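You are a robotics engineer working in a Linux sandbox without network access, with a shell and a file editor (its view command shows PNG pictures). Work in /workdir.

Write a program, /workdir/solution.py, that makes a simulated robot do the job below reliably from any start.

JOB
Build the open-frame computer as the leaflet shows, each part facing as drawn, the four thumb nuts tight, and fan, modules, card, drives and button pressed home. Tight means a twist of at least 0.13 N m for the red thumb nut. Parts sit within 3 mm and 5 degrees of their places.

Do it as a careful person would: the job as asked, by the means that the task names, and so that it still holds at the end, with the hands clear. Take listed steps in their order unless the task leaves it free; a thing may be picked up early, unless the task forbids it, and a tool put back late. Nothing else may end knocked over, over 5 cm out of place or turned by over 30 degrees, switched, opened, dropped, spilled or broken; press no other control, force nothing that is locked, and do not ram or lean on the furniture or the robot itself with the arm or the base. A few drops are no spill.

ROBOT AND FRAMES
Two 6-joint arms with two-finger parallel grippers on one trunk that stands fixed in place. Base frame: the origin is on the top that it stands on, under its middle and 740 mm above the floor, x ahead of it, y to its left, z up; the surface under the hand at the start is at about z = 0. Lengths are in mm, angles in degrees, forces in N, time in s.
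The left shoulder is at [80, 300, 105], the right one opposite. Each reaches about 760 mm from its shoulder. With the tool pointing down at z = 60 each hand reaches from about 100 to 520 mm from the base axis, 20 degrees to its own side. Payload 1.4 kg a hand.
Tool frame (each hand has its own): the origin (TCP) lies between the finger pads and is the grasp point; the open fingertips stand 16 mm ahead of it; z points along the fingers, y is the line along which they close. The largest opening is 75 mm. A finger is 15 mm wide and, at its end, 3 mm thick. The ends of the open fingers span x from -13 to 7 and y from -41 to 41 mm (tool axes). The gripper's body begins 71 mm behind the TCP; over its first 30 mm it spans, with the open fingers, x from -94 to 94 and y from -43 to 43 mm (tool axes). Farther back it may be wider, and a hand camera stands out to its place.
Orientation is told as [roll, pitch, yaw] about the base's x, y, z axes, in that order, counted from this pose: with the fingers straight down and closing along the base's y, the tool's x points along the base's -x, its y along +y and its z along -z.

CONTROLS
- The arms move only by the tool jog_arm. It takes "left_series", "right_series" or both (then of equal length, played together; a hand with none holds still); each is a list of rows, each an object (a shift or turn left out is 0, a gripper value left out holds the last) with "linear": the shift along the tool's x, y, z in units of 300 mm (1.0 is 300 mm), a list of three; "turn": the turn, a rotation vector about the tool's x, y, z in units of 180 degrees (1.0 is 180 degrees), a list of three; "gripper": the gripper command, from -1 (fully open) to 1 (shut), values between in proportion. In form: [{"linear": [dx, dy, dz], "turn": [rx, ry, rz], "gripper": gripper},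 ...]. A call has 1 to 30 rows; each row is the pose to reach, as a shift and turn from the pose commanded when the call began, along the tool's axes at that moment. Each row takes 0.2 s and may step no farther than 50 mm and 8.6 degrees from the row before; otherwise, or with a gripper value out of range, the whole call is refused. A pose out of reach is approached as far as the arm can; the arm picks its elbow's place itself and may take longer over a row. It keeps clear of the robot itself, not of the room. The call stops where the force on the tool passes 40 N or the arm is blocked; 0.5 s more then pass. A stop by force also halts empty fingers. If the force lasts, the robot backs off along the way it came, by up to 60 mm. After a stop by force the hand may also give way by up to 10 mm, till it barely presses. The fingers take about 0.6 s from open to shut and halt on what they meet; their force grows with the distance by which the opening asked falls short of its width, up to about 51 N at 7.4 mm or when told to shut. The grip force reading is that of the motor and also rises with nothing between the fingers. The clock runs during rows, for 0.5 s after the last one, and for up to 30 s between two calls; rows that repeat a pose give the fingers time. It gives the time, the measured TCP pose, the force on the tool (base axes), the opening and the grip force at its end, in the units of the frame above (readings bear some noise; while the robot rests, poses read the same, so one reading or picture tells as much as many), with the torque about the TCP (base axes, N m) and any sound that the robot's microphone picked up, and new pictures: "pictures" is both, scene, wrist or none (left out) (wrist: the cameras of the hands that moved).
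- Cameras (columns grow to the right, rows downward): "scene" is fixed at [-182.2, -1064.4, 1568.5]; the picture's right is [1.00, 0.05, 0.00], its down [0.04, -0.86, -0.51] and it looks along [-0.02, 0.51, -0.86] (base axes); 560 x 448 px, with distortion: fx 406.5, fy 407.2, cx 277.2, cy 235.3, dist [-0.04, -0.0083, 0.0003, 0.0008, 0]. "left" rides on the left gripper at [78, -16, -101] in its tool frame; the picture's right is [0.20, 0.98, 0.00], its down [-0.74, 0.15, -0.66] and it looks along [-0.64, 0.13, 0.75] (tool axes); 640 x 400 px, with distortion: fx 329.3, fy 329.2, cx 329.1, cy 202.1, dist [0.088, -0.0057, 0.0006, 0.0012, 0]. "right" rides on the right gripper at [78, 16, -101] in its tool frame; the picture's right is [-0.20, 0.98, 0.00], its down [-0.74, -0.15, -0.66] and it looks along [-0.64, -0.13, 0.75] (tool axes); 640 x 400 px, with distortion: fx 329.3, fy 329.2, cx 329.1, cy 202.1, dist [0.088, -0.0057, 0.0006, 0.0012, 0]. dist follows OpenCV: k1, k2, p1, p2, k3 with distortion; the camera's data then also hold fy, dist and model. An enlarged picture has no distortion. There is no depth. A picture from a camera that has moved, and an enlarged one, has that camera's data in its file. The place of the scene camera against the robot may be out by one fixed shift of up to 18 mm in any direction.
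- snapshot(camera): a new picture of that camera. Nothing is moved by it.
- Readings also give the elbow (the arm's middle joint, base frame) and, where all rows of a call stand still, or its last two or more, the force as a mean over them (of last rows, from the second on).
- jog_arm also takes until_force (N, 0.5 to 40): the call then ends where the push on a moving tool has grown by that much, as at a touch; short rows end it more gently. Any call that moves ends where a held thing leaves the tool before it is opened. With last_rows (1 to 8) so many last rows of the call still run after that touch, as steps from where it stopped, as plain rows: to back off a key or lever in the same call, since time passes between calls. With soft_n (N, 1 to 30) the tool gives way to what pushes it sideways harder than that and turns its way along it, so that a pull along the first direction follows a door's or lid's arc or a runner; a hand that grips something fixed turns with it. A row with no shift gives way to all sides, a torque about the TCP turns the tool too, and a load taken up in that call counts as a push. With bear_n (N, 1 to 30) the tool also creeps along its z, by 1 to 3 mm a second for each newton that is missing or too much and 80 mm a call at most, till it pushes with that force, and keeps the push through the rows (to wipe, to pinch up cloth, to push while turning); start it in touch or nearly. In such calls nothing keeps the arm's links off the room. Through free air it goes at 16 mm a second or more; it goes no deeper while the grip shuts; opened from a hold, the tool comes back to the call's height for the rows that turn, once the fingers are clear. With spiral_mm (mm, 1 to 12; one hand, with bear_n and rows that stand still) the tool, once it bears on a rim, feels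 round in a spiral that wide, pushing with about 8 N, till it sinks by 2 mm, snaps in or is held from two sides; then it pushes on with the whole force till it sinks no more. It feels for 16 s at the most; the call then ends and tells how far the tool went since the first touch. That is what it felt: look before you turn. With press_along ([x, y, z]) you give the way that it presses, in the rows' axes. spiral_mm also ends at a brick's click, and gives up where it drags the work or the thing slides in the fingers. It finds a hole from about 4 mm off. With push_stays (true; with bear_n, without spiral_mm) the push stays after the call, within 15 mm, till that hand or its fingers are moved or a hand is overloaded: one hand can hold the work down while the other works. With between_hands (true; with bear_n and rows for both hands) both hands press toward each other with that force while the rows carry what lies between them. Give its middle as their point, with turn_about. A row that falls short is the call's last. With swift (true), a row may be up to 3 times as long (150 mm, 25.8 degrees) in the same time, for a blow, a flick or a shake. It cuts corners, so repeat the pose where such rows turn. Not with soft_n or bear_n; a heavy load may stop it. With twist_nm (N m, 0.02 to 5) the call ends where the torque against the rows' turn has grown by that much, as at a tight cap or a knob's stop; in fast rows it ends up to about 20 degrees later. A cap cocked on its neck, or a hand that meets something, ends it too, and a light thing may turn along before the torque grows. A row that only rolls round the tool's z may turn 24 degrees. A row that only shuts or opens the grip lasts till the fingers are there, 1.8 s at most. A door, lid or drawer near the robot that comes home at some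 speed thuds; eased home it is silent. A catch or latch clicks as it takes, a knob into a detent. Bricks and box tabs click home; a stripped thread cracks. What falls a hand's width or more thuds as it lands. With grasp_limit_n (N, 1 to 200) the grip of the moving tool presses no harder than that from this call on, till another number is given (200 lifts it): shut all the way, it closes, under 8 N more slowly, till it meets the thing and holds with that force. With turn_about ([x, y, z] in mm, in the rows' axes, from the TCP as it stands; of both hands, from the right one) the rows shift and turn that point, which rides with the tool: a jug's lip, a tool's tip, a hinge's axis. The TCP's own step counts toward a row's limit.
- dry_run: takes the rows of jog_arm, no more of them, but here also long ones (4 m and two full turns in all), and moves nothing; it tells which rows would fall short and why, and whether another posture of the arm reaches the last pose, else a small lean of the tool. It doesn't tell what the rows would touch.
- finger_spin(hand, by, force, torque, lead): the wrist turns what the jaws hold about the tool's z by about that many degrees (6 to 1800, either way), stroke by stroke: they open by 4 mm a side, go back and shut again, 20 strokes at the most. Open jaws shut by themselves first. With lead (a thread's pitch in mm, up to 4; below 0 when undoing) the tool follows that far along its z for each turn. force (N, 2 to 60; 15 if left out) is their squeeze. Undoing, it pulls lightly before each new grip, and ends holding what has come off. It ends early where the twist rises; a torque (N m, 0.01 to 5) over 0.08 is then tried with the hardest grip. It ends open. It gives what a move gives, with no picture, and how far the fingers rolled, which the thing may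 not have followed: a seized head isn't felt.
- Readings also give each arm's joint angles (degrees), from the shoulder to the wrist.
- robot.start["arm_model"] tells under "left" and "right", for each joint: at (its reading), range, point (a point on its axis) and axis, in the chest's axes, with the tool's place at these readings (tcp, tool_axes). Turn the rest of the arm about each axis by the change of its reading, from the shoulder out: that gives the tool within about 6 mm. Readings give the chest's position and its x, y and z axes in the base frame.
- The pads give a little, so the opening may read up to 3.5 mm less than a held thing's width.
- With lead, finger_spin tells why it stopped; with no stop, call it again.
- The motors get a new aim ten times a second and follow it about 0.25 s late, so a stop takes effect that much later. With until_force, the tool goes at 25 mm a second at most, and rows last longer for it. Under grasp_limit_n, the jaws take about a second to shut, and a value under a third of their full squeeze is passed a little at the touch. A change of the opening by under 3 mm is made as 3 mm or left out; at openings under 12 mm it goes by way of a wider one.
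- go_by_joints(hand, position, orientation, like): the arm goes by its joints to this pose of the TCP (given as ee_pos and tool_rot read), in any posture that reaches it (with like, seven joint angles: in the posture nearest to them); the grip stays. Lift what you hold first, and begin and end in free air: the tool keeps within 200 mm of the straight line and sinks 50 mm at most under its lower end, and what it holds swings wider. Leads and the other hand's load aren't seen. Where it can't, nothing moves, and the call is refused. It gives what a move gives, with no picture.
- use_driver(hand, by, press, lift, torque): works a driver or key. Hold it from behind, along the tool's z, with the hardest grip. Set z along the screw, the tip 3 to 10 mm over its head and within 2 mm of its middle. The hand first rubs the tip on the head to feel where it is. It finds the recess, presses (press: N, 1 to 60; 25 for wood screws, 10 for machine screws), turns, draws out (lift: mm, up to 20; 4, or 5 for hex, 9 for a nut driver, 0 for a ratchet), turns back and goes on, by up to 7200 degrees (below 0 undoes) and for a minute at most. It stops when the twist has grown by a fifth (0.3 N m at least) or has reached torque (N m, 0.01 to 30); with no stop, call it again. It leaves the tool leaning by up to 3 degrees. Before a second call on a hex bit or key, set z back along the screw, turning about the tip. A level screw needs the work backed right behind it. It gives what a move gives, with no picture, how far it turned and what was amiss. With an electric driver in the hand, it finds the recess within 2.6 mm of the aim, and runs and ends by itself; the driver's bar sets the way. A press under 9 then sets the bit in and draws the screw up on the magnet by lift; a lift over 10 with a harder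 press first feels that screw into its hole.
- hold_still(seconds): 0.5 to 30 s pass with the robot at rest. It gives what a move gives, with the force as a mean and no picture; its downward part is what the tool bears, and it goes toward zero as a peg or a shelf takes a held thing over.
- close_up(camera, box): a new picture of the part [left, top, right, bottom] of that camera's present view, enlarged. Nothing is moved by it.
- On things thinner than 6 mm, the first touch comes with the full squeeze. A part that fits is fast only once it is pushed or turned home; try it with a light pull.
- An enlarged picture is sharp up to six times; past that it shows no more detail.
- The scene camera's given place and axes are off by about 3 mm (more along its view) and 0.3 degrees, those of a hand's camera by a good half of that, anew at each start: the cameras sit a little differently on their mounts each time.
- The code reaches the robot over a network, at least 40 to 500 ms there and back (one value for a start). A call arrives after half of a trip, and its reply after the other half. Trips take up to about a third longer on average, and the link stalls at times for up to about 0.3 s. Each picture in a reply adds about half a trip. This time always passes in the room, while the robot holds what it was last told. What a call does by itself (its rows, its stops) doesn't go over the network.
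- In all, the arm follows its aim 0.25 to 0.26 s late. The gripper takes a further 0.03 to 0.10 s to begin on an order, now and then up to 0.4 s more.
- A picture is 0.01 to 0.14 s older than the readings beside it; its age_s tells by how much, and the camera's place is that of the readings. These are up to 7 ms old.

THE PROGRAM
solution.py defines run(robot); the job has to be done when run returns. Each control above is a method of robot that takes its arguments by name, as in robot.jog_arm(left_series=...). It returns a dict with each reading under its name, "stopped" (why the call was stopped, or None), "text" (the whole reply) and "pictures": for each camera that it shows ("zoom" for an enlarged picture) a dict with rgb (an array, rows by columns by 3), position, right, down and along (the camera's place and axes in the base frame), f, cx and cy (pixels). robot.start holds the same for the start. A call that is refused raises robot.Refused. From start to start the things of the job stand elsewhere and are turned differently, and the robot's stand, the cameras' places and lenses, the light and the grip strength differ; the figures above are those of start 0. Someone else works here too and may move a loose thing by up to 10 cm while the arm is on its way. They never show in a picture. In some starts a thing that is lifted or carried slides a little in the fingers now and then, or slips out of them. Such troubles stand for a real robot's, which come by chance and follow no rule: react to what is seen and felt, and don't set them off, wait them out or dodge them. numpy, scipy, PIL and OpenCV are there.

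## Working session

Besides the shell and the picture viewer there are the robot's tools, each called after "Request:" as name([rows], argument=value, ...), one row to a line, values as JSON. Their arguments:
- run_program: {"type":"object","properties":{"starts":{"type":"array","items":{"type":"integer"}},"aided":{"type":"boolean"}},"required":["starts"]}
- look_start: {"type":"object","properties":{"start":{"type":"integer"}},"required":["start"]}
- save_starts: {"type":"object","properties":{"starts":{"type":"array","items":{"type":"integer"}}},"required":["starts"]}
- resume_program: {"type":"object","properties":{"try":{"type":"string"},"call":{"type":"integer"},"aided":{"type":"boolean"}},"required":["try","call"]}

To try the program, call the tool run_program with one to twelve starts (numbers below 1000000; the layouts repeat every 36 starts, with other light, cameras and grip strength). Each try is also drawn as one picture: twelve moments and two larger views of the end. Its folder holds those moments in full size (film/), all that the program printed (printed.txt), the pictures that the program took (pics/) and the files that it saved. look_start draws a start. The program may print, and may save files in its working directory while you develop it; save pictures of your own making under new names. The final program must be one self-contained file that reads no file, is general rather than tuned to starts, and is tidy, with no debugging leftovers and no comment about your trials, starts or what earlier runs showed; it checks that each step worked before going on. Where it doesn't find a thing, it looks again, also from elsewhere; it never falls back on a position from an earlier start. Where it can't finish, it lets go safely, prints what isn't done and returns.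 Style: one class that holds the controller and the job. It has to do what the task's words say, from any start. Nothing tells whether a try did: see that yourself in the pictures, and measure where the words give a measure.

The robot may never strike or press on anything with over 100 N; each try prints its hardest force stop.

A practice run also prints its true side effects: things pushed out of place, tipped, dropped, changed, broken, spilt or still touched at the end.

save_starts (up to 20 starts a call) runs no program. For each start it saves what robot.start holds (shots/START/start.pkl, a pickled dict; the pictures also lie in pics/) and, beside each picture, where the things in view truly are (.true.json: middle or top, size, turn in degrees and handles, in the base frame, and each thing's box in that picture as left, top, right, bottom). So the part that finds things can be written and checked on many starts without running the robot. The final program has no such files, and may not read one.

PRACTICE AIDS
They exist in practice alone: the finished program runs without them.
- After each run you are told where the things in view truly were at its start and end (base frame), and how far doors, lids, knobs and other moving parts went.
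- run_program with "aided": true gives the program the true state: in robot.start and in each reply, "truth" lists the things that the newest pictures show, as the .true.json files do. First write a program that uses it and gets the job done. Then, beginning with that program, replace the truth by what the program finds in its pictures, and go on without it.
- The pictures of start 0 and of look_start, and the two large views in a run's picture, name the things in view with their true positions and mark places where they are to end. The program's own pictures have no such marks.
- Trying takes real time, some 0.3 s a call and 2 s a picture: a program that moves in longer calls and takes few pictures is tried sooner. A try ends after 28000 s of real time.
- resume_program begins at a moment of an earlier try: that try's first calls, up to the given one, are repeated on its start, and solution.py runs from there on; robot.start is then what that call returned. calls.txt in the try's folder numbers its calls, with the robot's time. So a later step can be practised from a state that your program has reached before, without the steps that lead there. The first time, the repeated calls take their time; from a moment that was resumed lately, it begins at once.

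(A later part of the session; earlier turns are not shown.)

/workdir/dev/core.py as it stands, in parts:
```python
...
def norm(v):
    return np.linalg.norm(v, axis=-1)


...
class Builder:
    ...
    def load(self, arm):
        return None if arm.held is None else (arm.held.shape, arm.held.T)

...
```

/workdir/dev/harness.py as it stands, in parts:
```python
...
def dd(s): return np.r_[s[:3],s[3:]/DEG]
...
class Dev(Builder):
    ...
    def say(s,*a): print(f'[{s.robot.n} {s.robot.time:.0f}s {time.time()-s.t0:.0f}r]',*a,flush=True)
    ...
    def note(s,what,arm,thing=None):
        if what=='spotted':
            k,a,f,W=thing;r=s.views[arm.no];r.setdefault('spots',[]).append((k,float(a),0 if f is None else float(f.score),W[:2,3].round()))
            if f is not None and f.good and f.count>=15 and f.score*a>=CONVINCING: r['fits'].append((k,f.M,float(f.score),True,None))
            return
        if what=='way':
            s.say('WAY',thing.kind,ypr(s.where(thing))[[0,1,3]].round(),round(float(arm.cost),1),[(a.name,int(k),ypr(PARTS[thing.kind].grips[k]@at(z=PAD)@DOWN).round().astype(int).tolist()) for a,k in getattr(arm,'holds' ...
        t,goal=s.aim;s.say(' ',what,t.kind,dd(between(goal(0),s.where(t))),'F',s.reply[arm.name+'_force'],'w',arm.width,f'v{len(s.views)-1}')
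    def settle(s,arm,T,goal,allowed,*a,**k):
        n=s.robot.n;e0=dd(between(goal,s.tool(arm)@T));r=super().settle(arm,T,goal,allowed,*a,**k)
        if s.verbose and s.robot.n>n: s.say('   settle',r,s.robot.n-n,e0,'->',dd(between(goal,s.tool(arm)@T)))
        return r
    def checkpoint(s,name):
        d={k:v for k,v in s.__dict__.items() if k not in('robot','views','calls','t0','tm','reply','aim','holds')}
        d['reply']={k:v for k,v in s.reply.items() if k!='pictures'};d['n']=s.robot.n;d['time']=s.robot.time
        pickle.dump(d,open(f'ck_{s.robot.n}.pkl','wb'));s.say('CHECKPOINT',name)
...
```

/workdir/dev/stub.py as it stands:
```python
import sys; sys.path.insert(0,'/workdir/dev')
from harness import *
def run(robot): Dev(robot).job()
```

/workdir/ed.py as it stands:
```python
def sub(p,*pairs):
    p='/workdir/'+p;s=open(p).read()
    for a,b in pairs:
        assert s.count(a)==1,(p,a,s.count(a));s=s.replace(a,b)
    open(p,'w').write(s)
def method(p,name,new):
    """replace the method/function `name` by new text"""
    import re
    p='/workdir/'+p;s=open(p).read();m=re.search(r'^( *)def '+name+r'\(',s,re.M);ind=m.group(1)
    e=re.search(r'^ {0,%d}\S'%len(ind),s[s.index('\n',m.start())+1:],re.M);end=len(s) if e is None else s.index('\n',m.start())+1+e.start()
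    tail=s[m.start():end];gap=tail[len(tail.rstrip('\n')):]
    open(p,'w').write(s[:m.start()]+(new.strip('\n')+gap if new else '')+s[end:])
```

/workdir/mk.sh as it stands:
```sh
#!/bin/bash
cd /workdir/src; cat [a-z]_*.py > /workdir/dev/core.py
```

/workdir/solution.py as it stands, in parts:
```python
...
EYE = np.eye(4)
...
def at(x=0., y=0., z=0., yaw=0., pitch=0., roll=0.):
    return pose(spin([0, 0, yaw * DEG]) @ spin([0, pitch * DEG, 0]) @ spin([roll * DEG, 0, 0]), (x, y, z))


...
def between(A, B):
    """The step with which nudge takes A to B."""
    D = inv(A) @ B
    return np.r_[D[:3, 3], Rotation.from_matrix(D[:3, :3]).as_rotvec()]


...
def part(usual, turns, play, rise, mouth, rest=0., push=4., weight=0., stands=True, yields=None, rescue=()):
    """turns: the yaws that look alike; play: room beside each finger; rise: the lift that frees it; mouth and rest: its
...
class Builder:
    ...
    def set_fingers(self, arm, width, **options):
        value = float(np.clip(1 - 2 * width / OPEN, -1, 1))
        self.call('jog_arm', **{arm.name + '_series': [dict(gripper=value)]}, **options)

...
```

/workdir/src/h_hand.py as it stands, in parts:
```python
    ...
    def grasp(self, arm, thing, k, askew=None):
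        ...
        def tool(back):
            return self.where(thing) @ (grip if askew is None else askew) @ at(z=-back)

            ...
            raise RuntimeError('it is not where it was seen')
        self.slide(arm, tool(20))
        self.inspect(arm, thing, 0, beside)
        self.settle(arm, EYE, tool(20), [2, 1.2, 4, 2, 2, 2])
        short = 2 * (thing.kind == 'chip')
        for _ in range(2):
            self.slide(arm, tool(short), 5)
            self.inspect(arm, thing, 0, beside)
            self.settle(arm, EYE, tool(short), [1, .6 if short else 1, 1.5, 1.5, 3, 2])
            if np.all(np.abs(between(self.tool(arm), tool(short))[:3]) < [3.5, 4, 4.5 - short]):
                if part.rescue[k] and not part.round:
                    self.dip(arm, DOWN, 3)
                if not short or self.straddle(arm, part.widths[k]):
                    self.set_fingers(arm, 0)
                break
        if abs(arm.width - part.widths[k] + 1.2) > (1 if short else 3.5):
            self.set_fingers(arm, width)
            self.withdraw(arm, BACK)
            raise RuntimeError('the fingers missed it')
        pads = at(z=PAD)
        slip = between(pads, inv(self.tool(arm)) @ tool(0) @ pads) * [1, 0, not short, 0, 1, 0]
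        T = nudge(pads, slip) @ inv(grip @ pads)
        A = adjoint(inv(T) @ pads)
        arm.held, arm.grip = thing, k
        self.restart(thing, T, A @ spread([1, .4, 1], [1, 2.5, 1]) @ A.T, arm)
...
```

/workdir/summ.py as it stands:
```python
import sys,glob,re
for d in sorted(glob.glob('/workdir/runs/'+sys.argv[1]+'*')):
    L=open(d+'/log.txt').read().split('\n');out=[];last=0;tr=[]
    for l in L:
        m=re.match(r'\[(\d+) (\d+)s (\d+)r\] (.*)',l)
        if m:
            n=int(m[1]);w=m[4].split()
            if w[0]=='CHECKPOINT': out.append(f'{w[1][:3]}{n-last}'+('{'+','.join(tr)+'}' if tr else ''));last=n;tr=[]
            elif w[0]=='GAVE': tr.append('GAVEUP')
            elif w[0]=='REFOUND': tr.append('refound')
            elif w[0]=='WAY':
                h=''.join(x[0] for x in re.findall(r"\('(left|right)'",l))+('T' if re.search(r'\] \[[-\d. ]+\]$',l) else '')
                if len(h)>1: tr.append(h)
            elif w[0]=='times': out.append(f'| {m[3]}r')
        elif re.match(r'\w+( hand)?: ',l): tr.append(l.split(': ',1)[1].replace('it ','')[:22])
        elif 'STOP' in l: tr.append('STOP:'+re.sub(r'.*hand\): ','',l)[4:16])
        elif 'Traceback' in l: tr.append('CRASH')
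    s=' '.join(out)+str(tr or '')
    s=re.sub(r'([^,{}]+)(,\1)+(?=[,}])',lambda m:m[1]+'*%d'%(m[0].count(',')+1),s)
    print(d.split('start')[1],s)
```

Request:
run_program(starts=[72,73])

```text
start 72: the program ran to its end; ended at 2782 s after 1731 calls; force stops 0; side effects: none; picture: runs/044_start72/film.png
truly, at the start (base frame, mm): open frame middle [342.0, -252.0, 23.0], turned -88.0 degrees; green motherboard middle [292.0, 39.0, 36.0], turned -90.0 degrees; white spacer middle [194.0, -620.0, 8.0], turned -143.0 degrees; cpu chip middle [336.0, -502.0, 16.0], turned -59.0 degrees; heat sink middle [328.0, -620.0, 18.0], turned -84.0 degrees; red thumb nut middle [473.0, -615.0, 10.0], turned -132.0 degrees; red thumb nut middle [432.0, -557.0, 10.0], turned -86.0 degrees; heat sink fan middle [91.0, 90.0, 8.0], turned 33.0 degrees; ram module middle [528.0, 7.0, 21.0], turned -65.0 degrees; ram module middle [562.0, 24.0, 21.0], turned -65.0 degrees; graphics card middle [185.0, -756.0, 42.0], turned -68.0 degrees; solid-state drive middle [425.0, 202.0, 54.0], turned -104.0 degrees; solid-state drive middle [435.0, 241.0, 54.0], turned -104.0 degrees; drive stand middle [430.0, 222.0, 11.0], turned -104.0 degrees; card stand middle [189.0, -757.0, 8.0], turned -68.0 degrees; chip stand middle [336.0, -502.0, 7.0], turned -59.0 degrees
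truly, at the end (base frame, mm): open frame middle [342.0, -252.0, 23.0], turned -88.0 degrees; green motherboard middle [339.0, -199.0, 48.0], turned -88.0 degrees; white spacer middle [266.0, -297.0, 24.0], turned -172.0 degrees; white spacer middle [259.0, -109.0, 24.0], turned -98.0 degrees; heat sink middle [347.0, -220.0, 59.0], turned 92.0 degrees; red thumb nut middle [350.0, -276.0, 58.0], turned -110.0 degrees; red thumb nut middle [260.0, -109.0, 44.0], turned 106.0 degrees; red thumb nut middle [420.0, -291.0, 44.0], turned -115.0 degrees; heat sink fan middle [347.0, -220.0, 79.0], turned -88.0 degrees; ram module middle [297.0, -217.0, 51.0], turned -88.0 degrees; ram module middle [278.0, -217.0, 51.0], turned -88.0 degrees; graphics card middle [348.0, -129.0, 73.0], turned -88.0 degrees; solid-state drive middle [385.0, -343.0, 66.0], turned -88.0 degrees; solid-state drive middle [387.0, -383.0, 66.0], turned -88.0 degrees; start button middle [291.0, -367.0, 30.0], turned -48.0 degrees; chip stand middle [336.0, -502.0, 7.0], turned -59.0 degrees
The computer is built.

start 73: the program ran to its end; ended at 3785 s after 2019 calls; force stops 0; side effects: none; picture: runs/044_start73/film.png
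truly, at the start (base frame, mm): open frame middle [313.0, 190.0, 23.0], turned -90.0 degrees; green motherboard middle [293.0, 508.0, 36.0], turned -91.0 degrees; white spacer middle [419.0, -171.0, 8.0], turned -85.0 degrees; cpu chip middle [338.0, -42.0, 16.0], turned -87.0 degrees; heat sink middle [234.0, -87.0, 18.0], turned -96.0 degrees; red thumb nut middle [453.0, -246.0, 10.0], turned 94.0 degrees; red thumb nut middle [367.0, -199.0, 10.0], turned 108.0 degrees; heat sink fan middle [255.0, 705.0, 8.0], turned -70.0 degrees; ram module middle [513.0, 443.0, 21.0], turned -64.0 degrees; ram module middle [547.0, 459.0, 21.0], turned -64.0 degrees; graphics card middle [207.0, -308.0, 42.0], turned -61.0 degrees; solid-state drive middle [443.0, 629.0, 54.0], turned -96.0 degrees; solid-state drive middle [447.0, 669.0, 54.0], turned -96.0 degrees; start button middle [444.0, -2.0, 12.0], turned 168.0 degrees; card stand middle [210.0, -307.0, 8.0], turned -61.0 degrees; drive stand middle [445.0, 649.0, 11.0], turned -96.0 degrees
truly, at the end (base frame, mm): open frame middle [313.0, 190.0, 23.0], turned -90.0 degrees; green motherboard middle [312.0, 243.0, 48.0], turned -90.0 degrees; white spacer middle [236.0, 148.0, 24.0], turned -25.0 degrees; white spacer middle [390.0, 148.0, 24.0], turned -162.0 degrees; heat sink middle [320.0, 221.0, 59.0], turned -90.0 degrees; red thumb nut middle [320.0, 166.0, 58.0], turned 107.0 degrees; red thumb nut middle [390.0, 148.0, 44.0], turned 128.0 degrees; heat sink fan middle [320.0, 221.0, 79.0], turned -90.0 degrees; ram module middle [251.0, 226.0, 51.0], turned -90.0 degrees; ram module middle [271.0, 227.0, 51.0], turned -90.0 degrees; graphics card middle [323.0, 311.0, 72.0], turned -90.0 degrees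; solid-state drive middle [353.0, 97.0, 66.0], turned -90.0 degrees; solid-state drive middle [353.0, 57.0, 66.0], turned -90.0 degrees; motherboard rest middle [293.0, 508.0, 10.0], turned -91.0 degrees; card stand middle [211.0, -307.0, 8.0], turned -61.0 degrees; drive stand middle [445.0, 650.0, 11.0], turned -96.0 degrees
chip: the fingers missed it
chip: the fingers missed it
chip: the fingers missed it
chip: the fingers missed it
card: the fingers missed it
card: the fingers missed it
button: it does not snap in
The computer is built.
```

```bash
cd /workdir; ls runs/044_start73 | head -20; cat runs/044_start73/printed.txt; ls runs/044_start73/pics | wc -l; head -5 runs/044_start73/calls.txt | cut -c1-300; cmp solution.py dev/final_solution.py && echo same; cp solution.py dev/fallback_044.py
```

```text
calls.txt
film
film.png
pics
printed.txt
solution.py
chip: the fingers missed it
chip: the fingers missed it
chip: the fingers missed it
chip: the fingers missed it
card: the fingers missed it
card: the fingers missed it
button: it does not snap in
The computer is built.
1220
1 0.9 s go_by_joints
2 1.2 s close_up
3 4.4 s jog_arm
4 6.0 s jog_arm
5 7.1 s go_by_joints
same
```

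View /workdir/runs/044_start73/film.png

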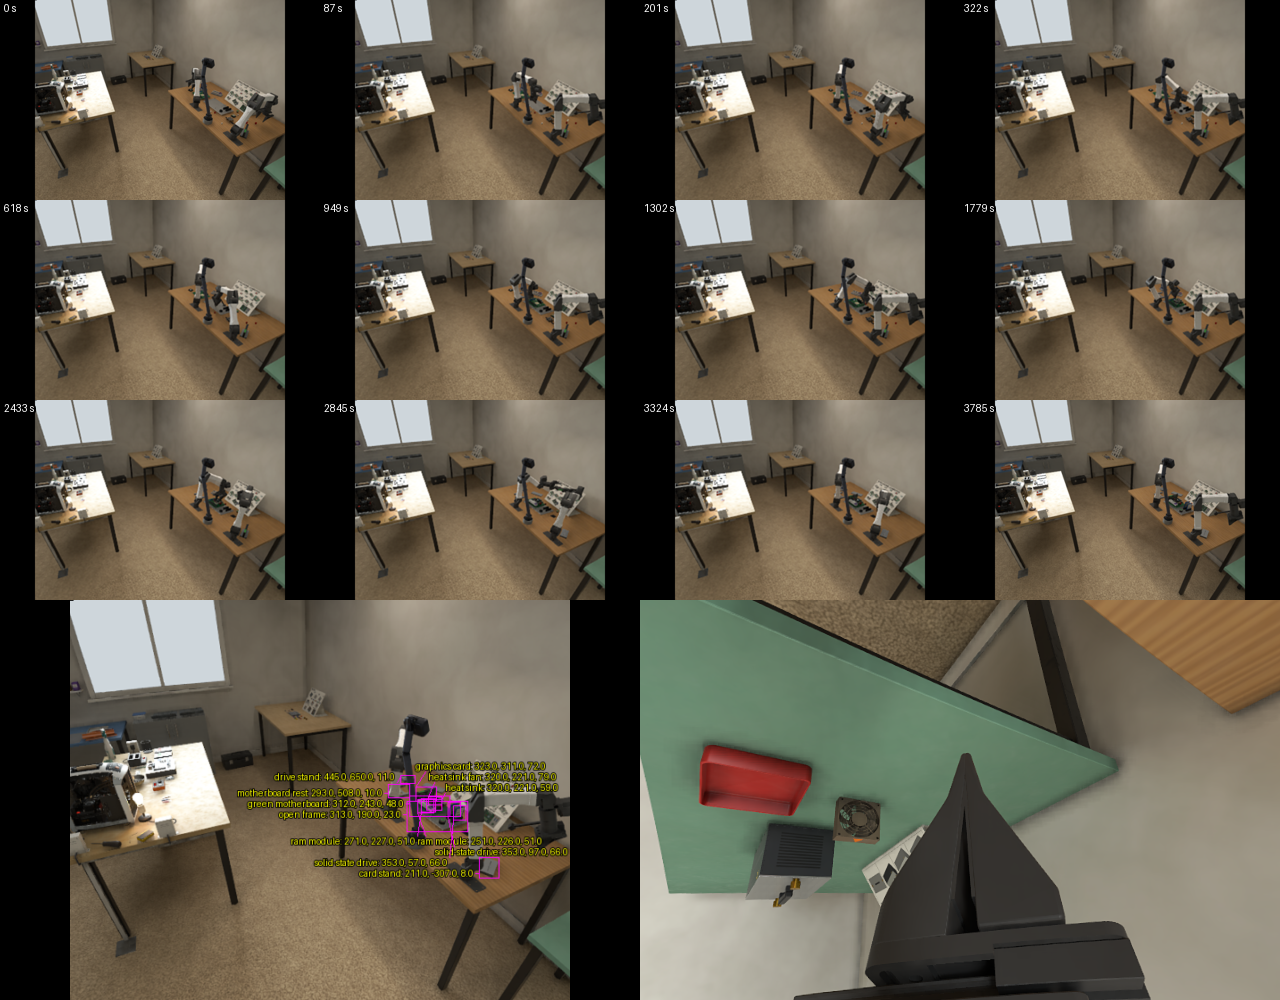

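```bash
cd /workdir; ls runs/044_start73/pics | head -8; cat runs/044_start73/pics/$(ls runs/044_start73/pics | grep json | sed -n 100p) | head -c 700; echo; grep -h "DONE card" runs/04[012]*/log.txt | cut -c1-200; cat mont.py; awk '{print $4}' runs/044_start73/calls.txt | sort | uniq -c
```

```text
000_left.json
000_left.png
000_right.json
000_right.png
000_scene.json
000_scene.png
002_zoom.json
002_zoom.png
{"position": [229.0, 206.2, 187.4], "right": [-0.2057, 0.9769, -0.0583], "down": [0.617, 0.1757, 0.7672], "along": [0.7597, 0.1218, -0.6388], "f": 826.0, "cx": 314.5, "cy": 336.2, "age_s": 0.041}
[1579 2408s 1423r] DONE card est [-0.26 -0.42 -0.07 -0.08  0.41 -0.26] true [] True
[1503 2857s 2059r] DONE card est [ 0.17 -0.44  1.48  0.77  0.1  -0.26] true [array([ 4.46,  8.98, -0.38,  0.25])] True
[1534 2758s 2060r] DONE card est [ 0.14  0.47  0.52  0.75 -0.27  0.07] true [array([ 3.95,  0.35, -0.36, -0.8 ])] True
[1348 2726s 1984r] DONE card est [-0.24 -0.43  1.23 -1.73 -1.9  -0.13] true [] True
[1350 2147s 1714r] DONE card est [-0.25  1.46 -0.17  0.73  0.75 -0.08] true [array([-1.29,  4.3 , -0.19, -0.65])] True
[1477 2344s 1860r] DONE card est [-0.09 -1.01  1.67  0.16 -0.4  -0.11] true [array([-9.31, -5.18, -0.2 ,  0.87])] True
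[1367 2224s 1639r] DONE card est [-0.22 -1.14  1.25 -0.6  -0.22 -0.21] true [array([-1.4 , 14.79, -0.39, -0.22])] True
[1424 2347s 1674r] DONE card est [ 0.03 -0.15  0.24 -0.19 -1.08 -0.09] true [array([-3.53,  8.85, -0.15, -0.08])] True
[2100 4067s 3128r] DONE card est [ 0.01 -0.1   0.12  0.11  0.   -0.24] true [array([ 4.85, -2.35, -0.21,  0.06])] True
[1432 2801s 1842r] DONE card est [-0.01 -1.18  1.57 -0.19 -0.65  0.03] true [array([-6.09,  2.2 , -0.05,  0.82])] True
[1361 2379s 1657r] DONE card est [-0.16 -0.92  1.06  0.09  0.01  0.15] true [array([14.57, -0.11, -0.26, -1.19])] True
import sys,cv2,numpy as np
def mont(ims,cols,scale=1.0,labels=None):
    ims=[cv2.resize(i,None,fx=scale,fy=scale,interpolation=cv2.INTER_AREA if scale<1 else cv2.INTER_CUBIC) if scale!=1 else i.copy() for i in ims]
    h=max(i.shape[0] for i in ims); w=max(i.shape[1] for i in ims)
    rows=(len(ims)+cols-1)//cols
    o=np.zeros((rows*h,cols*w,3),np.uint8)
    for k,i in enumerate(ims):
        if labels: cv2.putText(i,labels[k],(4,14),cv2.FONT_HERSHEY_SIMPLEX,0.5,(0,255,255),1)
        o[k//cols*h:k//cols*h+i.shape[0],k%cols*w:k%cols*w+i.shape[1]]=i
    return o
if __name__=='__main__':
    out,cols,scale=sys.argv[1],int(sys.argv[2]),float(sys.argv[3])
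    fs=sys.argv[4:]
    cv2.imwrite(out,mont([cv2.imread(f) for f in fs],cols,scale,[f.split('/')[-1][:-4] for f in fs]))
    498 close_up
    136 dry_run
    140 go_by_joints
   1136 jog_arm
    109 snapshot
```

```bash
cd /workdir; cat > near.py <<'EOF'
"""near.py RUN x y z rad : lists pictures of a run whose middle ray passes near a point"""
import sys,glob,json,numpy as np
d=glob.glob('/workdir/runs/'+sys.argv[1]+'*')[0];p=np.array(sys.argv[2:5],float);rad=float(sys.argv[5]);out=[]
for f in sorted(glob.glob(d+'/pics/*zoom.json'),key=lambda f:int(f.split('/')[-1].split('_')[0])):
    j=json.load(open(f));r=np.array(j['right'])*(320-j['cx'])/j['f']+np.array(j['down'])*(200-j['cy'])/j['f']+j['along'];r/=np.linalg.norm(r);v=p-j['position']
    if np.linalg.norm(v-r*(v@r))<rad and 0<v@r<330: out.append(f.split('/')[-1].split('_')[0])
print(' '.join(out))
EOF
python near.py 044_start73 338 -42 16 30;python near.py 044_start73 207 -308 42 50; python near.py 044_start73 262 72 30 25
```

```text
812 814 816 830 832 835 846 848 850 866 868 870 881 883 885 891
1500 1502 1504 1507
1851 1854 1857 1862 1866 1869 1874 1879 1884 1888 1893 1897 1909 1911 1914 1920 1928 1930 1933 1937 1946 1949 1952 1955 1956 1959 1960 1963 1964
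```

```bash
cd /workdir; P=runs/044_start73/pics; python mont.py /tmp/m.png 4 0.6 $(for i in 814 816 832 835 848 850 868 870 883 885 891; do echo $P/${i}_zoom.png; done); sed -n 812,892p runs/044_start73/calls.txt | awk '{printf "%s:%s:%s ", $1,$2,substr($4,1,4)}'
```

```text
812:1534.3:jog_ 813:1535.7:jog_ 814:1537.9:jog_ 815:1539.0:go_b 816:1539.4:dry_ 817:1545.1:jog_ 818:1546.7:jog_ 819:1547.0:snap 820:1548.2:clos 821:1550.7:jog_ 822:1551.0:clos 823:1553.6:jog_ 824:1553.9:clos 825:1555.4:jog_ 826:1557.3:jog_ 827:1559.0:jog_ 828:1560.2:jog_ 829:1562.3:jog_ 830:1562.6:clos 831:1564.0:go_b 832:1564.5:dry_ 833:1571.1:jog_ 834:1573.0:go_b 835:1573.4:dry_ 836:1580.3:jog_ 837:1583.1:jog_ 838:1583.5:snap 839:1584.9:snap 840:1586.8:clos 841:1587.4:clos 842:1589.8:jog_ 843:1590.1:clos 844:1590.9:clos 845:1592.9:jog_ 846:1594.5:jog_ 847:1594.9:clos 848:1595.6:clos 849:1598.8:jog_ 850:1599.2:clos 851:1599.8:clos 852:1604.7:jog_ 853:1605.0:clos 854:1605.7:clos 855:1609.0:jog_ 856:1611.6:jog_ 857:1612.0:clos 858:1612.9:clos 859:1614.5:go_b 860:1615.0:dry_ 861:1621.9:jog_ 862:1624.7:jog_ 863:1625.7:go_b 864:1626.1:dry_ 865:1632.8:jog_ 866:1634.1:jog_ 867:1634.4:snap 868:1635.2:clos 869:1637.9:jog_ 870:1638.2:clos 871:1641.1:jog_ 872:1641.4:clos 873:1643.6:jog_ 874:1645.5:jog_ 875:1647.8:jog_ 876:1648.1:clos 877:1649.8:go_b 878:1650.3:dry_ 879:1657.2:jog_ 880:1658.9:jog_ 881:1660.9:go_b 882:1661.4:dry_ 883:1668.3:jog_ 884:1669.5:jog_ 885:1669.9:snap 886:1672.1:snap 887:1674.5:clos 888:1675.9:clos 889:1679.4:jog_ 890:1679.7:clos 891:1681.6:clos 892:1684.1:jog_ 
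```

View /tmp/m.png

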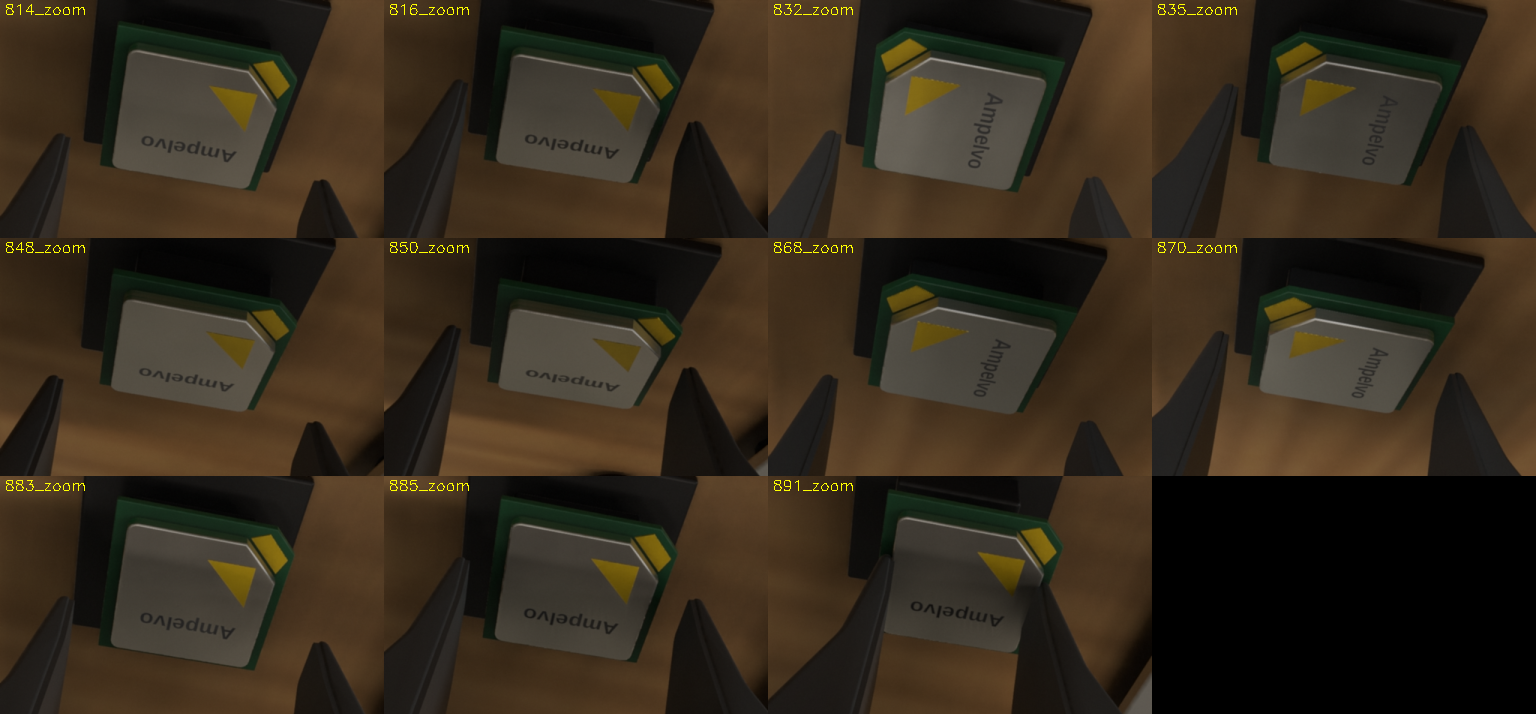

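```bash
cd /workdir; grep -v dry_run runs/044_start73/calls.txt | awk '{n++; if(n>=811&&n<=892) printf "%d:%s(%.1f) ", n, substr($4,1,4), $2-p; p=$2}'; echo; grep -n "def chip\|chip" src/b_shapes.py; for r in runs/04[012]*; do echo -n "$(grep -c 'chip: the fingers' $r/log.txt) "; done
```

```text
811:snap(0.4) 812:snap(2.2) 813:clos(2.4) 814:clos(1.4) 815:jog_(3.5) 816:clos(0.3) 817:clos(1.9) 818:jog_(2.5) 819:jog_(1.7) 820:jog_(1.6) 821:clos(0.3) 822:clos(2.0) 823:jog_(2.6) 824:jog_(1.7) 825:jog_(1.7) 826:jog_(1.6) 827:clos(0.3) 828:clos(1.9) 829:jog_(2.5) 830:clos(0.4) 831:clos(1.4) 832:jog_(3.4) 833:clos(0.3) 834:clos(2.3) 835:jog_(2.6) 836:jog_(3.9) 837:clos(0.3) 838:clos(2.2) 839:jog_(3.0) 840:jog_(2.6) 841:clos(0.4) 842:clos(2.0) 843:go_b(3.2) 844:jog_(7.4) 845:jog_(1.2) 846:go_b(1.1) 847:jog_(7.3) 848:jog_(2.3) 849:jog_(1.2) 850:snap(0.3) 851:clos(0.8) 852:jog_(2.4) 853:clos(0.3) 854:jog_(1.9) 855:jog_(1.6) 856:jog_(2.5) 857:clos(0.3) 858:jog_(1.9) 859:jog_(1.7) 860:jog_(1.3) 861:jog_(2.3) 862:clos(0.3) 863:go_b(1.5) 864:jog_(7.4) 865:go_b(2.2) 866:jog_(7.2) 867:jog_(2.8) 868:snap(0.3) 869:snap(2.2) 870:clos(2.1) 871:clos(0.9) 872:jog_(2.4) 873:clos(0.4) 874:clos(0.7) 875:jog_(2.1) 876:jog_(1.6) 877:clos(0.3) 878:clos(0.7) 879:jog_(2.0) 880:jog_(1.6) 881:jog_(1.6) 882:clos(0.4) 883:clos(0.6) 884:jog_(2.0) 885:clos(0.3) 886:clos(0.7) 887:jog_(2.9) 888:clos(0.3) 889:clos(0.8) 890:jog_(4.4) 891:clos(0.3) 892:clos(0.8) 
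183:    chip=shape([prism(cut_square(18.85, 5.05), 0, 1.5, 'pcb'), prism(cut_square(15.95, 7.9), 1.5, 4.3, 'steel'),
194:    chip_stand=shape([box(0, 0, 48, 48, 0, 3, 'black'), box(0, 0, 26, 26, 3, 14, 'black', 0)]),
0 0 0 0 0 0 2 0 0 0 0 0 0 0 
```

```bash
cd /workdir; cat > /tmp/e.py <<'EOF'
from ed import *
sub('src/h_hand.py',('''            self.settle(arm, EYE, tool(short), [1, .6 if short else 1, 1.5, 1.5, 3, 2])
''','''            self.settle(arm, EYE, tool(short), [1, .6 if short else 1, 1.5, 1.5, 3, 2])
            self.note('poised', arm, tool(short))
'''),('''        if abs(arm.width - part.widths[k] + 1.2) > (1 if short else 3.5):
''','''        self.note('shut', arm, tool(0))
        if abs(arm.width - part.widths[k] + 1.2) > (1 if short else 3.5):
'''))
sub('dev/harness.py',("        if what=='way':","        if what in('poised','shut'): s.say('   ',what,dd(between(thing,s.tool(arm))).round(1),'w',arm.width,f'v{len(s.views)-1}');return\n        if what=='way':"),
("    def checkpoint(s,name):","""    def set_fingers(s,arm,width,**k):
        super().set_fingers(arm,width,**k)
        if 27<width<34 and s.current is not None and s.current.kind=='chip': s.say('    fingers',width,'->',arm.width,'F',s.reply[arm.name+'_force'],'z',(s.tool(arm)@at(z=16))[2,3].round(1))
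    def checkpoint(s,name):"""))
EOF
python /tmp/e.py; ./mk.sh; cp dev/stub.py solution.py
```

```text
(no output)
```

Request:
run_program(starts=[73,80,92,87,100,74], aided=true)

```text
start 73: the program ran to its end; ended at 3556 s after 1853 calls; force stops 0; side effects: none; picture: runs/045_start73/film.png
truly, at the start (base frame, mm): open frame middle [313.0, 190.0, 23.0], turned -90.0 degrees; green motherboard middle [293.0, 508.0, 36.0], turned -91.0 degrees; white spacer middle [419.0, -171.0, 8.0], turned -85.0 degrees; cpu chip middle [338.0, -42.0, 16.0], turned -87.0 degrees; heat sink middle [234.0, -87.0, 18.0], turned -96.0 degrees; red thumb nut middle [453.0, -246.0, 10.0], turned 94.0 degrees; red thumb nut middle [367.0, -199.0, 10.0], turned 108.0 degrees; heat sink fan middle [255.0, 705.0, 8.0], turned -70.0 degrees; ram module middle [513.0, 443.0, 21.0], turned -64.0 degrees; ram module middle [547.0, 459.0, 21.0], turned -64.0 degrees; graphics card middle [207.0, -308.0, 42.0], turned -61.0 degrees; solid-state drive middle [443.0, 629.0, 54.0], turned -96.0 degrees; solid-state drive middle [447.0, 669.0, 54.0], turned -96.0 degrees; start button middle [444.0, -2.0, 12.0], turned 168.0 degrees; card stand middle [210.0, -307.0, 8.0], turned -61.0 degrees; drive stand middle [445.0, 649.0, 11.0], turned -96.0 degrees
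truly, at the end (base frame, mm): open frame middle [313.0, 190.0, 23.0], turned -90.0 degrees; green motherboard middle [312.0, 243.0, 48.0], turned -90.0 degrees; white spacer middle [236.0, 148.0, 24.0], turned -22.0 degrees; white spacer middle [390.0, 149.0, 24.0], turned -162.0 degrees; white spacer middle [390.0, 337.0, 24.0], turned 175.0 degrees; heat sink middle [320.0, 222.0, 59.0], turned -90.0 degrees; red thumb nut middle [320.0, 166.0, 58.0], turned 164.0 degrees; red thumb nut middle [390.0, 148.0, 44.0], turned 98.0 degrees; heat sink fan middle [320.0, 222.0, 79.0], turned -90.0 degrees; ram module middle [251.0, 227.0, 51.0], turned -90.0 degrees; ram module middle [271.0, 227.0, 51.0], turned -90.0 degrees; graphics card middle [324.0, 312.0, 72.0], turned -90.0 degrees; solid-state drive middle [353.0, 97.0, 66.0], turned -91.0 degrees; solid-state drive middle [353.0, 57.0, 66.0], turned -90.0 degrees; start button middle [258.0, 78.0, 30.0], turned 29.0 degrees; motherboard rest middle [293.0, 508.0, 10.0], turned -91.0 degrees

start 80: the program ran to its end; ended at 2629 s after 1627 calls; force stops 0; side effects: none; picture: runs/045_start80/film.png
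truly, at the start (base frame, mm): open frame middle [347.0, 186.0, 23.0], turned -90.0 degrees; green motherboard middle [268.0, 484.0, 36.0], turned -94.0 degrees; heat sink middle [445.0, -70.0, 18.0], turned 83.0 degrees; heat sink fan middle [516.0, 693.0, 8.0], turned 173.0 degrees; ram module middle [511.0, 481.0, 21.0], turned -104.0 degrees; ram module middle [548.0, 472.0, 21.0], turned -104.0 degrees; graphics card middle [207.0, -264.0, 42.0], turned -56.0 degrees; solid-state drive middle [368.0, 646.0, 54.0], turned -106.0 degrees; solid-state drive middle [379.0, 685.0, 54.0], turned -106.0 degrees; start button middle [500.0, 347.0, 12.0], turned 5.0 degrees; drive stand middle [374.0, 665.0, 11.0], turned -106.0 degrees; card stand middle [210.0, -263.0, 8.0], turned -56.0 degrees; module stand middle [530.0, 477.0, 5.0], turned -104.0 degrees
truly, at the end (base frame, mm): open frame middle [347.0, 186.0, 23.0], turned -90.0 degrees; green motherboard middle [346.0, 238.0, 48.0], turned -90.0 degrees; white spacer middle [423.0, 144.0, 24.0], turned 55.0 degrees; heat sink middle [354.0, 216.0, 59.0], turned 89.0 degrees; red thumb nut middle [354.0, 161.0, 58.0], turned 113.0 degrees; red thumb nut middle [424.0, 144.0, 44.0], turned 126.0 degrees; heat sink fan middle [354.0, 216.0, 79.0], turned 90.0 degrees; ram module middle [285.0, 222.0, 51.0], turned -90.0 degrees; ram module middle [305.0, 222.0, 51.0], turned -90.0 degrees; graphics card middle [358.0, 307.0, 72.0], turned -90.0 degrees; solid-state drive middle [386.0, 93.0, 66.0], turned -90.0 degrees; solid-state drive middle [386.0, 52.0, 66.0], turned -90.0 degrees; motherboard rest middle [268.0, 484.0, 10.0], turned -94.0 degrees; card stand middle [211.0, -263.0, 8.0], turned -56.0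 degrees; module stand middle [208.0, 239.0, 5.0], turned -90.0 degrees; drive stand middle [374.0, 667.0, 11.0], turned -107.0 degrees

start 92: the program ran to its end; ended at 3029 s after 1827 calls; force stops 0; side effects: none; picture: runs/045_start92/film.png
truly, at the start (base frame, mm): open frame middle [328.0, 206.0, 23.0], turned -8.0 degrees; green motherboard middle [304.0, 451.0, 36.0], turned -93.0 degrees; white spacer middle [435.0, -364.0, 8.0], turned -79.0 degrees; white spacer middle [429.0, -116.0, 8.0], turned -172.0 degrees; cpu chip middle [461.0, 36.0, 16.0], turned -61.0 degrees; heat sink middle [256.0, -192.0, 18.0], turned 160.0 degrees; heat sink fan middle [24.0, 462.0, 8.0], turned 124.0 degrees; ram module middle [509.0, 442.0, 21.0], turned -72.0 degrees; ram module middle [545.0, 454.0, 21.0], turned -72.0 degrees; graphics card middle [203.0, -350.0, 42.0], turned -110.0 degrees; solid-state drive middle [367.0, 613.0, 54.0], turned -105.0 degrees; solid-state drive middle [377.0, 651.0, 54.0], turned -105.0 degrees; start button middle [359.0, -149.0, 12.0], turned -66.0 degrees; drive stand middle [372.0, 632.0, 11.0], turned -105.0 degrees; card stand middle [205.0, -352.0, 8.0], turned -110.0 degrees; chip stand middle [461.0, 36.0, 7.0], turned -61.0 degrees
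truly, at the end (base frame, mm): open frame middle [328.0, 206.0, 23.0], turned -8.0 degrees; green motherboard middle [276.0, 213.0, 48.0], turned -8.0 degrees; heat sink middle [300.0, 218.0, 59.0], turned 172.0 degrees; red thumb nut middle [354.0, 210.0, 58.0], turned 99.0 degrees; red thumb nut middle [380.0, 277.0, 44.0], turned -164.0 degrees; heat sink fan middle [300.0, 218.0, 79.0], turned 82.0 degrees; ram module middle [284.0, 149.0, 51.0], turned -8.0 degrees; ram module middle [287.0, 169.0, 51.0], turned -8.0 degrees; graphics card middle [209.0, 233.0, 72.0], turned -8.0 degrees; solid-state drive middle [465.0, 228.0, 66.0], turned -8.0 degrees; solid-state drive middle [426.0, 233.0, 66.0], turned -7.0 degrees; start button middle [433.0, 137.0, 30.0], turned -88.0 degrees; motherboard rest middle [304.0, 451.0, 10.0], turned -93.0 degrees; card stand middle [205.0, -352.0, 8.0], turned -110.0 degrees; drive stand middle [373.0, 633.0, 11.0], turned -104.0 degrees; module stand middle [529.0, 449.0, 5.0], turned -73.0 degrees
/workdir/dev/core.py:1871: UserWarning: Gimbal lock detected. Setting third angle to zero since it is not possible to uniquely determine all angles.
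  self.note('way', way, thing)

start 87: the program ran to its end; ended at 1633 s after 1043 calls; force stops 0; side effects: none; picture: runs/045_start87/film.png
truly, at the start (base frame, mm): open frame middle [220.0, 209.0, 23.0], turned -89.0 degrees; green motherboard middle [180.0, 504.0, 36.0], turned -89.0 degrees; cpu chip middle [290.0, -28.0, 16.0], turned -90.0 degrees; heat sink middle [278.0, -182.0, 18.0], turned -71.0 degrees; red thumb nut middle [482.0, -96.0, 10.0], turned -173.0 degrees; heat sink fan middle [221.0, 782.0, 8.0], turned -164.0 degrees; ram module middle [335.0, 536.0, 21.0], turned -79.0 degrees; ram module middle [372.0, 543.0, 21.0], turned -79.0 degrees; graphics card middle [219.0, -326.0, 42.0], turned -89.0 degrees; solid-state drive middle [205.0, 653.0, 54.0], turned -82.0 degrees; solid-state drive middle [199.0, 692.0, 54.0], turned -82.0 degrees; start button middle [169.0, -39.0, 12.0], turned -142.0 degrees; computer leaflet middle [516.0, 166.0, 133.0], turned -89.0 degrees; card stand middle [222.0, -328.0, 8.0], turned -89.0 degrees; module stand middle [353.0, 540.0, 5.0], turned -79.0 degrees; chip stand middle [290.0, -28.0, 7.0], turned -90.0 degrees
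truly, at the end (base frame, mm): open frame middle [220.0, 209.0, 23.0], turned -89.0 degrees; green motherboard middle [219.0, 260.0, 48.0], turned -90.0 degrees; cpu chip middle [290.0, -28.0, 16.0], turned -90.0 degrees; heat sink middle [278.0, -182.0, 18.0], turned -71.0 degrees; red thumb nut middle [141.0, 354.0, 48.0], turned -65.0 degrees; heat sink fan middle [221.0, 782.0, 8.0], turned -164.0 degrees; ram module middle [335.0, 536.0, 21.0], turned -79.0 degrees; ram module middle [372.0, 543.0, 21.0], turned -79.0 degrees; graphics card middle [219.0, -326.0, 42.0], turned -89.0 degrees; solid-state drive middle [205.0, 653.0, 54.0], turned -82.0 degrees; solid-state drive middle [199.0, 692.0, 54.0], turned -82.0 degrees; start button middle [169.0, -39.0, 12.0], turned -142.0 degrees; motherboard rest middle [180.0, 504.0, 10.0], turned -89.0 degrees; card stand middle [222.0, -328.0, 8.0], turned -89.0 degrees; module stand middle [353.0, 540.0, 5.0], turned -79.0 degrees; drive stand middle [202.0, 672.0, 11.0], turned -82.0 degrees

start 100: the program ran to its end; ended at 2682 s after 1608 calls; force stops 0; side effects: none; picture: runs/045_start100/film.png
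truly, at the start (base frame, mm): open frame middle [269.0, 88.0, 23.0], turned -89.0 degrees; green motherboard middle [291.0, 385.0, 36.0], turned -91.0 degrees; white spacer middle [520.0, -246.0, 8.0], turned -32.0 degrees; heat sink middle [433.0, -184.0, 18.0], turned -72.0 degrees; heat sink fan middle [167.0, 562.0, 8.0], turned -180.0 degrees; ram module middle [482.0, 380.0, 21.0], turned -78.0 degrees; ram module middle [519.0, 388.0, 21.0], turned -78.0 degrees; graphics card middle [418.0, -376.0, 42.0], turned -106.0 degrees; solid-state drive middle [280.0, 562.0, 54.0], turned -113.0 degrees; solid-state drive middle [296.0, 599.0, 54.0], turned -113.0 degrees; card stand middle [420.0, -378.0, 8.0], turned -106.0 degrees; module stand middle [500.0, 384.0, 5.0], turned -78.0 degrees; computer leaflet middle [608.0, 65.0, 133.0], turned -93.0 degrees; drive stand middle [288.0, 581.0, 11.0], turned -113.0 degrees
truly, at the end (base frame, mm): open frame middle [269.0, 88.0, 23.0], turned -89.0 degrees; green motherboard middle [267.0, 140.0, 48.0], turned -89.0 degrees; white spacer middle [346.0, 47.0, 24.0], turned 29.0 degrees; heat sink middle [276.0, 117.0, 59.0], turned 90.0 degrees; red thumb nut middle [346.0, 47.0, 44.0], turned -156.0 degrees; red thumb nut middle [276.0, 63.0, 58.0], turned -175.0 degrees; heat sink fan middle [276.0, 117.0, 79.0], turned 90.0 degrees; ram module middle [206.0, 123.0, 51.0], turned -89.0 degrees; ram module middle [226.0, 123.0, 51.0], turned -89.0 degrees; graphics card middle [277.0, 209.0, 72.0], turned -89.0 degrees; solid-state drive middle [310.0, -5.0, 66.0], turned -89.0 degrees; solid-state drive middle [311.0, -45.0, 66.0], turned -89.0 degrees; start button middle [215.0, -26.0, 30.0], turned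 -13.0 degrees; motherboard rest middle [291.0, 385.0, 10.0], turned -91.0 degrees; drive stand middle [289.0, 582.0, 11.0], turned -113.0 degrees; card stand middle [420.0, -378.0, 8.0], turned -105.0 degrees

start 74: the program ran to its end; ended at 2960 s after 1835 calls; force stops 0; side effects: none; picture: runs/045_start74/film.png
truly, at the start (base frame, mm): open frame middle [312.0, -70.0, 23.0], turned -89.0 degrees; green motherboard middle [269.0, 232.0, 36.0], turned -96.0 degrees; white spacer middle [360.0, -368.0, 8.0], turned -134.0 degrees; white spacer middle [382.0, -470.0, 8.0], turned -137.0 degrees; cpu chip middle [332.0, -303.0, 16.0], turned -78.0 degrees; heat sink middle [549.0, -357.0, 18.0], turned -180.0 degrees; red thumb nut middle [402.0, -298.0, 10.0], turned -14.0 degrees; red thumb nut middle [272.0, -469.0, 10.0], turned 168.0 degrees; heat sink fan middle [195.0, 391.0, 8.0], turned 96.0 degrees; ram module middle [413.0, 217.0, 21.0], turned -83.0 degrees; ram module middle [450.0, 222.0, 21.0], turned -83.0 degrees; graphics card middle [350.0, -573.0, 42.0], turned -101.0 degrees; solid-state drive middle [333.0, 426.0, 54.0], turned -103.0 degrees; solid-state drive middle [341.0, 465.0, 54.0], turned -103.0 degrees; start button middle [479.0, -114.0, 12.0], turned -137.0 degrees; module stand middle [431.0, 220.0, 5.0], turned -83.0 degrees
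truly, at the end (base frame, mm): open frame middle [311.0, -70.0, 23.0], turned -89.0 degrees; green motherboard middle [310.0, -19.0, 48.0], turned -89.0 degrees; heat sink middle [319.0, -42.0, 59.0], turned -89.0 degrees; red thumb nut middle [389.0, -111.0, 44.0], turned -130.0 degrees; red thumb nut middle [319.0, -96.0, 58.0], turned 145.0 degrees; heat sink fan middle [319.0, -42.0, 79.0], turned -90.0 degrees; graphics card middle [320.0, 50.0, 72.0], turned -89.0 degrees; solid-state drive middle [353.0, -203.0, 66.0], turned -90.0 degrees; solid-state drive middle [353.0, -163.0, 66.0], turned -89.0 degrees; drive stand middle [338.0, 450.0, 11.0], turned -103.0 degrees; card stand middle [353.0, -575.0, 8.0], turned -101.0 degrees; chip stand middle [332.0, -303.0, 7.0], turned -78.0 degrees; motherboard rest middle [269.0, 232.0, 10.0], turned -96.0 degrees; module stand middle [431.0, 220.0, 5.0], turned -83.0 degrees
```

```bash
cd /workdir; python summ.py 045
```

```text
100 sur146 spa38 spa52 spa60 spa40 boa67 nut173 nut152 chi55 sin57 nut132 nut145 fan90 mod50 mod54 car121{rlrl} but48 dri64 dri56 | 2249r
73 sur146 spa56 spa54 spa47 spa45 boa48 nut163 nut141 chi51 sin61 nut148 nut149 fan84 mod58 mod64 car127{rlrl} but283{does not snap in,the fingers missed it,does not snap in} dri48 dri72 | 2816r
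74 sur146 spa66 spa54 spa59 spa59 boa57 nut164 nut169{is not where was seen} chi47 sin55 nut138 nut138 fan69 mod49 mod46 car71 but50 dri191{STOP:held thing l,slipped out of the fin,STOP:arm was bloc} dri199{rl,the frame is not where,STOP:arm was bloc} | 2639r
80 sur146 spa55 spa50 spa49 spa49 boa64 nut158 nut163 chi53 sin58 nut142 nut134 fan44 mod53 mod51 car161{rlrl,is not where was seen,lrl} but51 dri71 dri67 | 2258r
87 sur146 spa58 spa50 spa64 spa544{does not go in*3} boa67 nut106{there is no room to tu*12,GAVEUP} | 1364r
92 sur146 spa47 spa56 spa63 spa53 boa47 nut151 nut150 chi117{the fingers missed it,STOP:held thing l,slipped out of the fin} sin45 nut158 nut172 fan92 mod45 mod48 car99{rlr} but93 dri151{lrl,STOP:held thing l,slipped out of the fin,lrl} dri86{lr,STOP:arm was bloc} | 2501r
```

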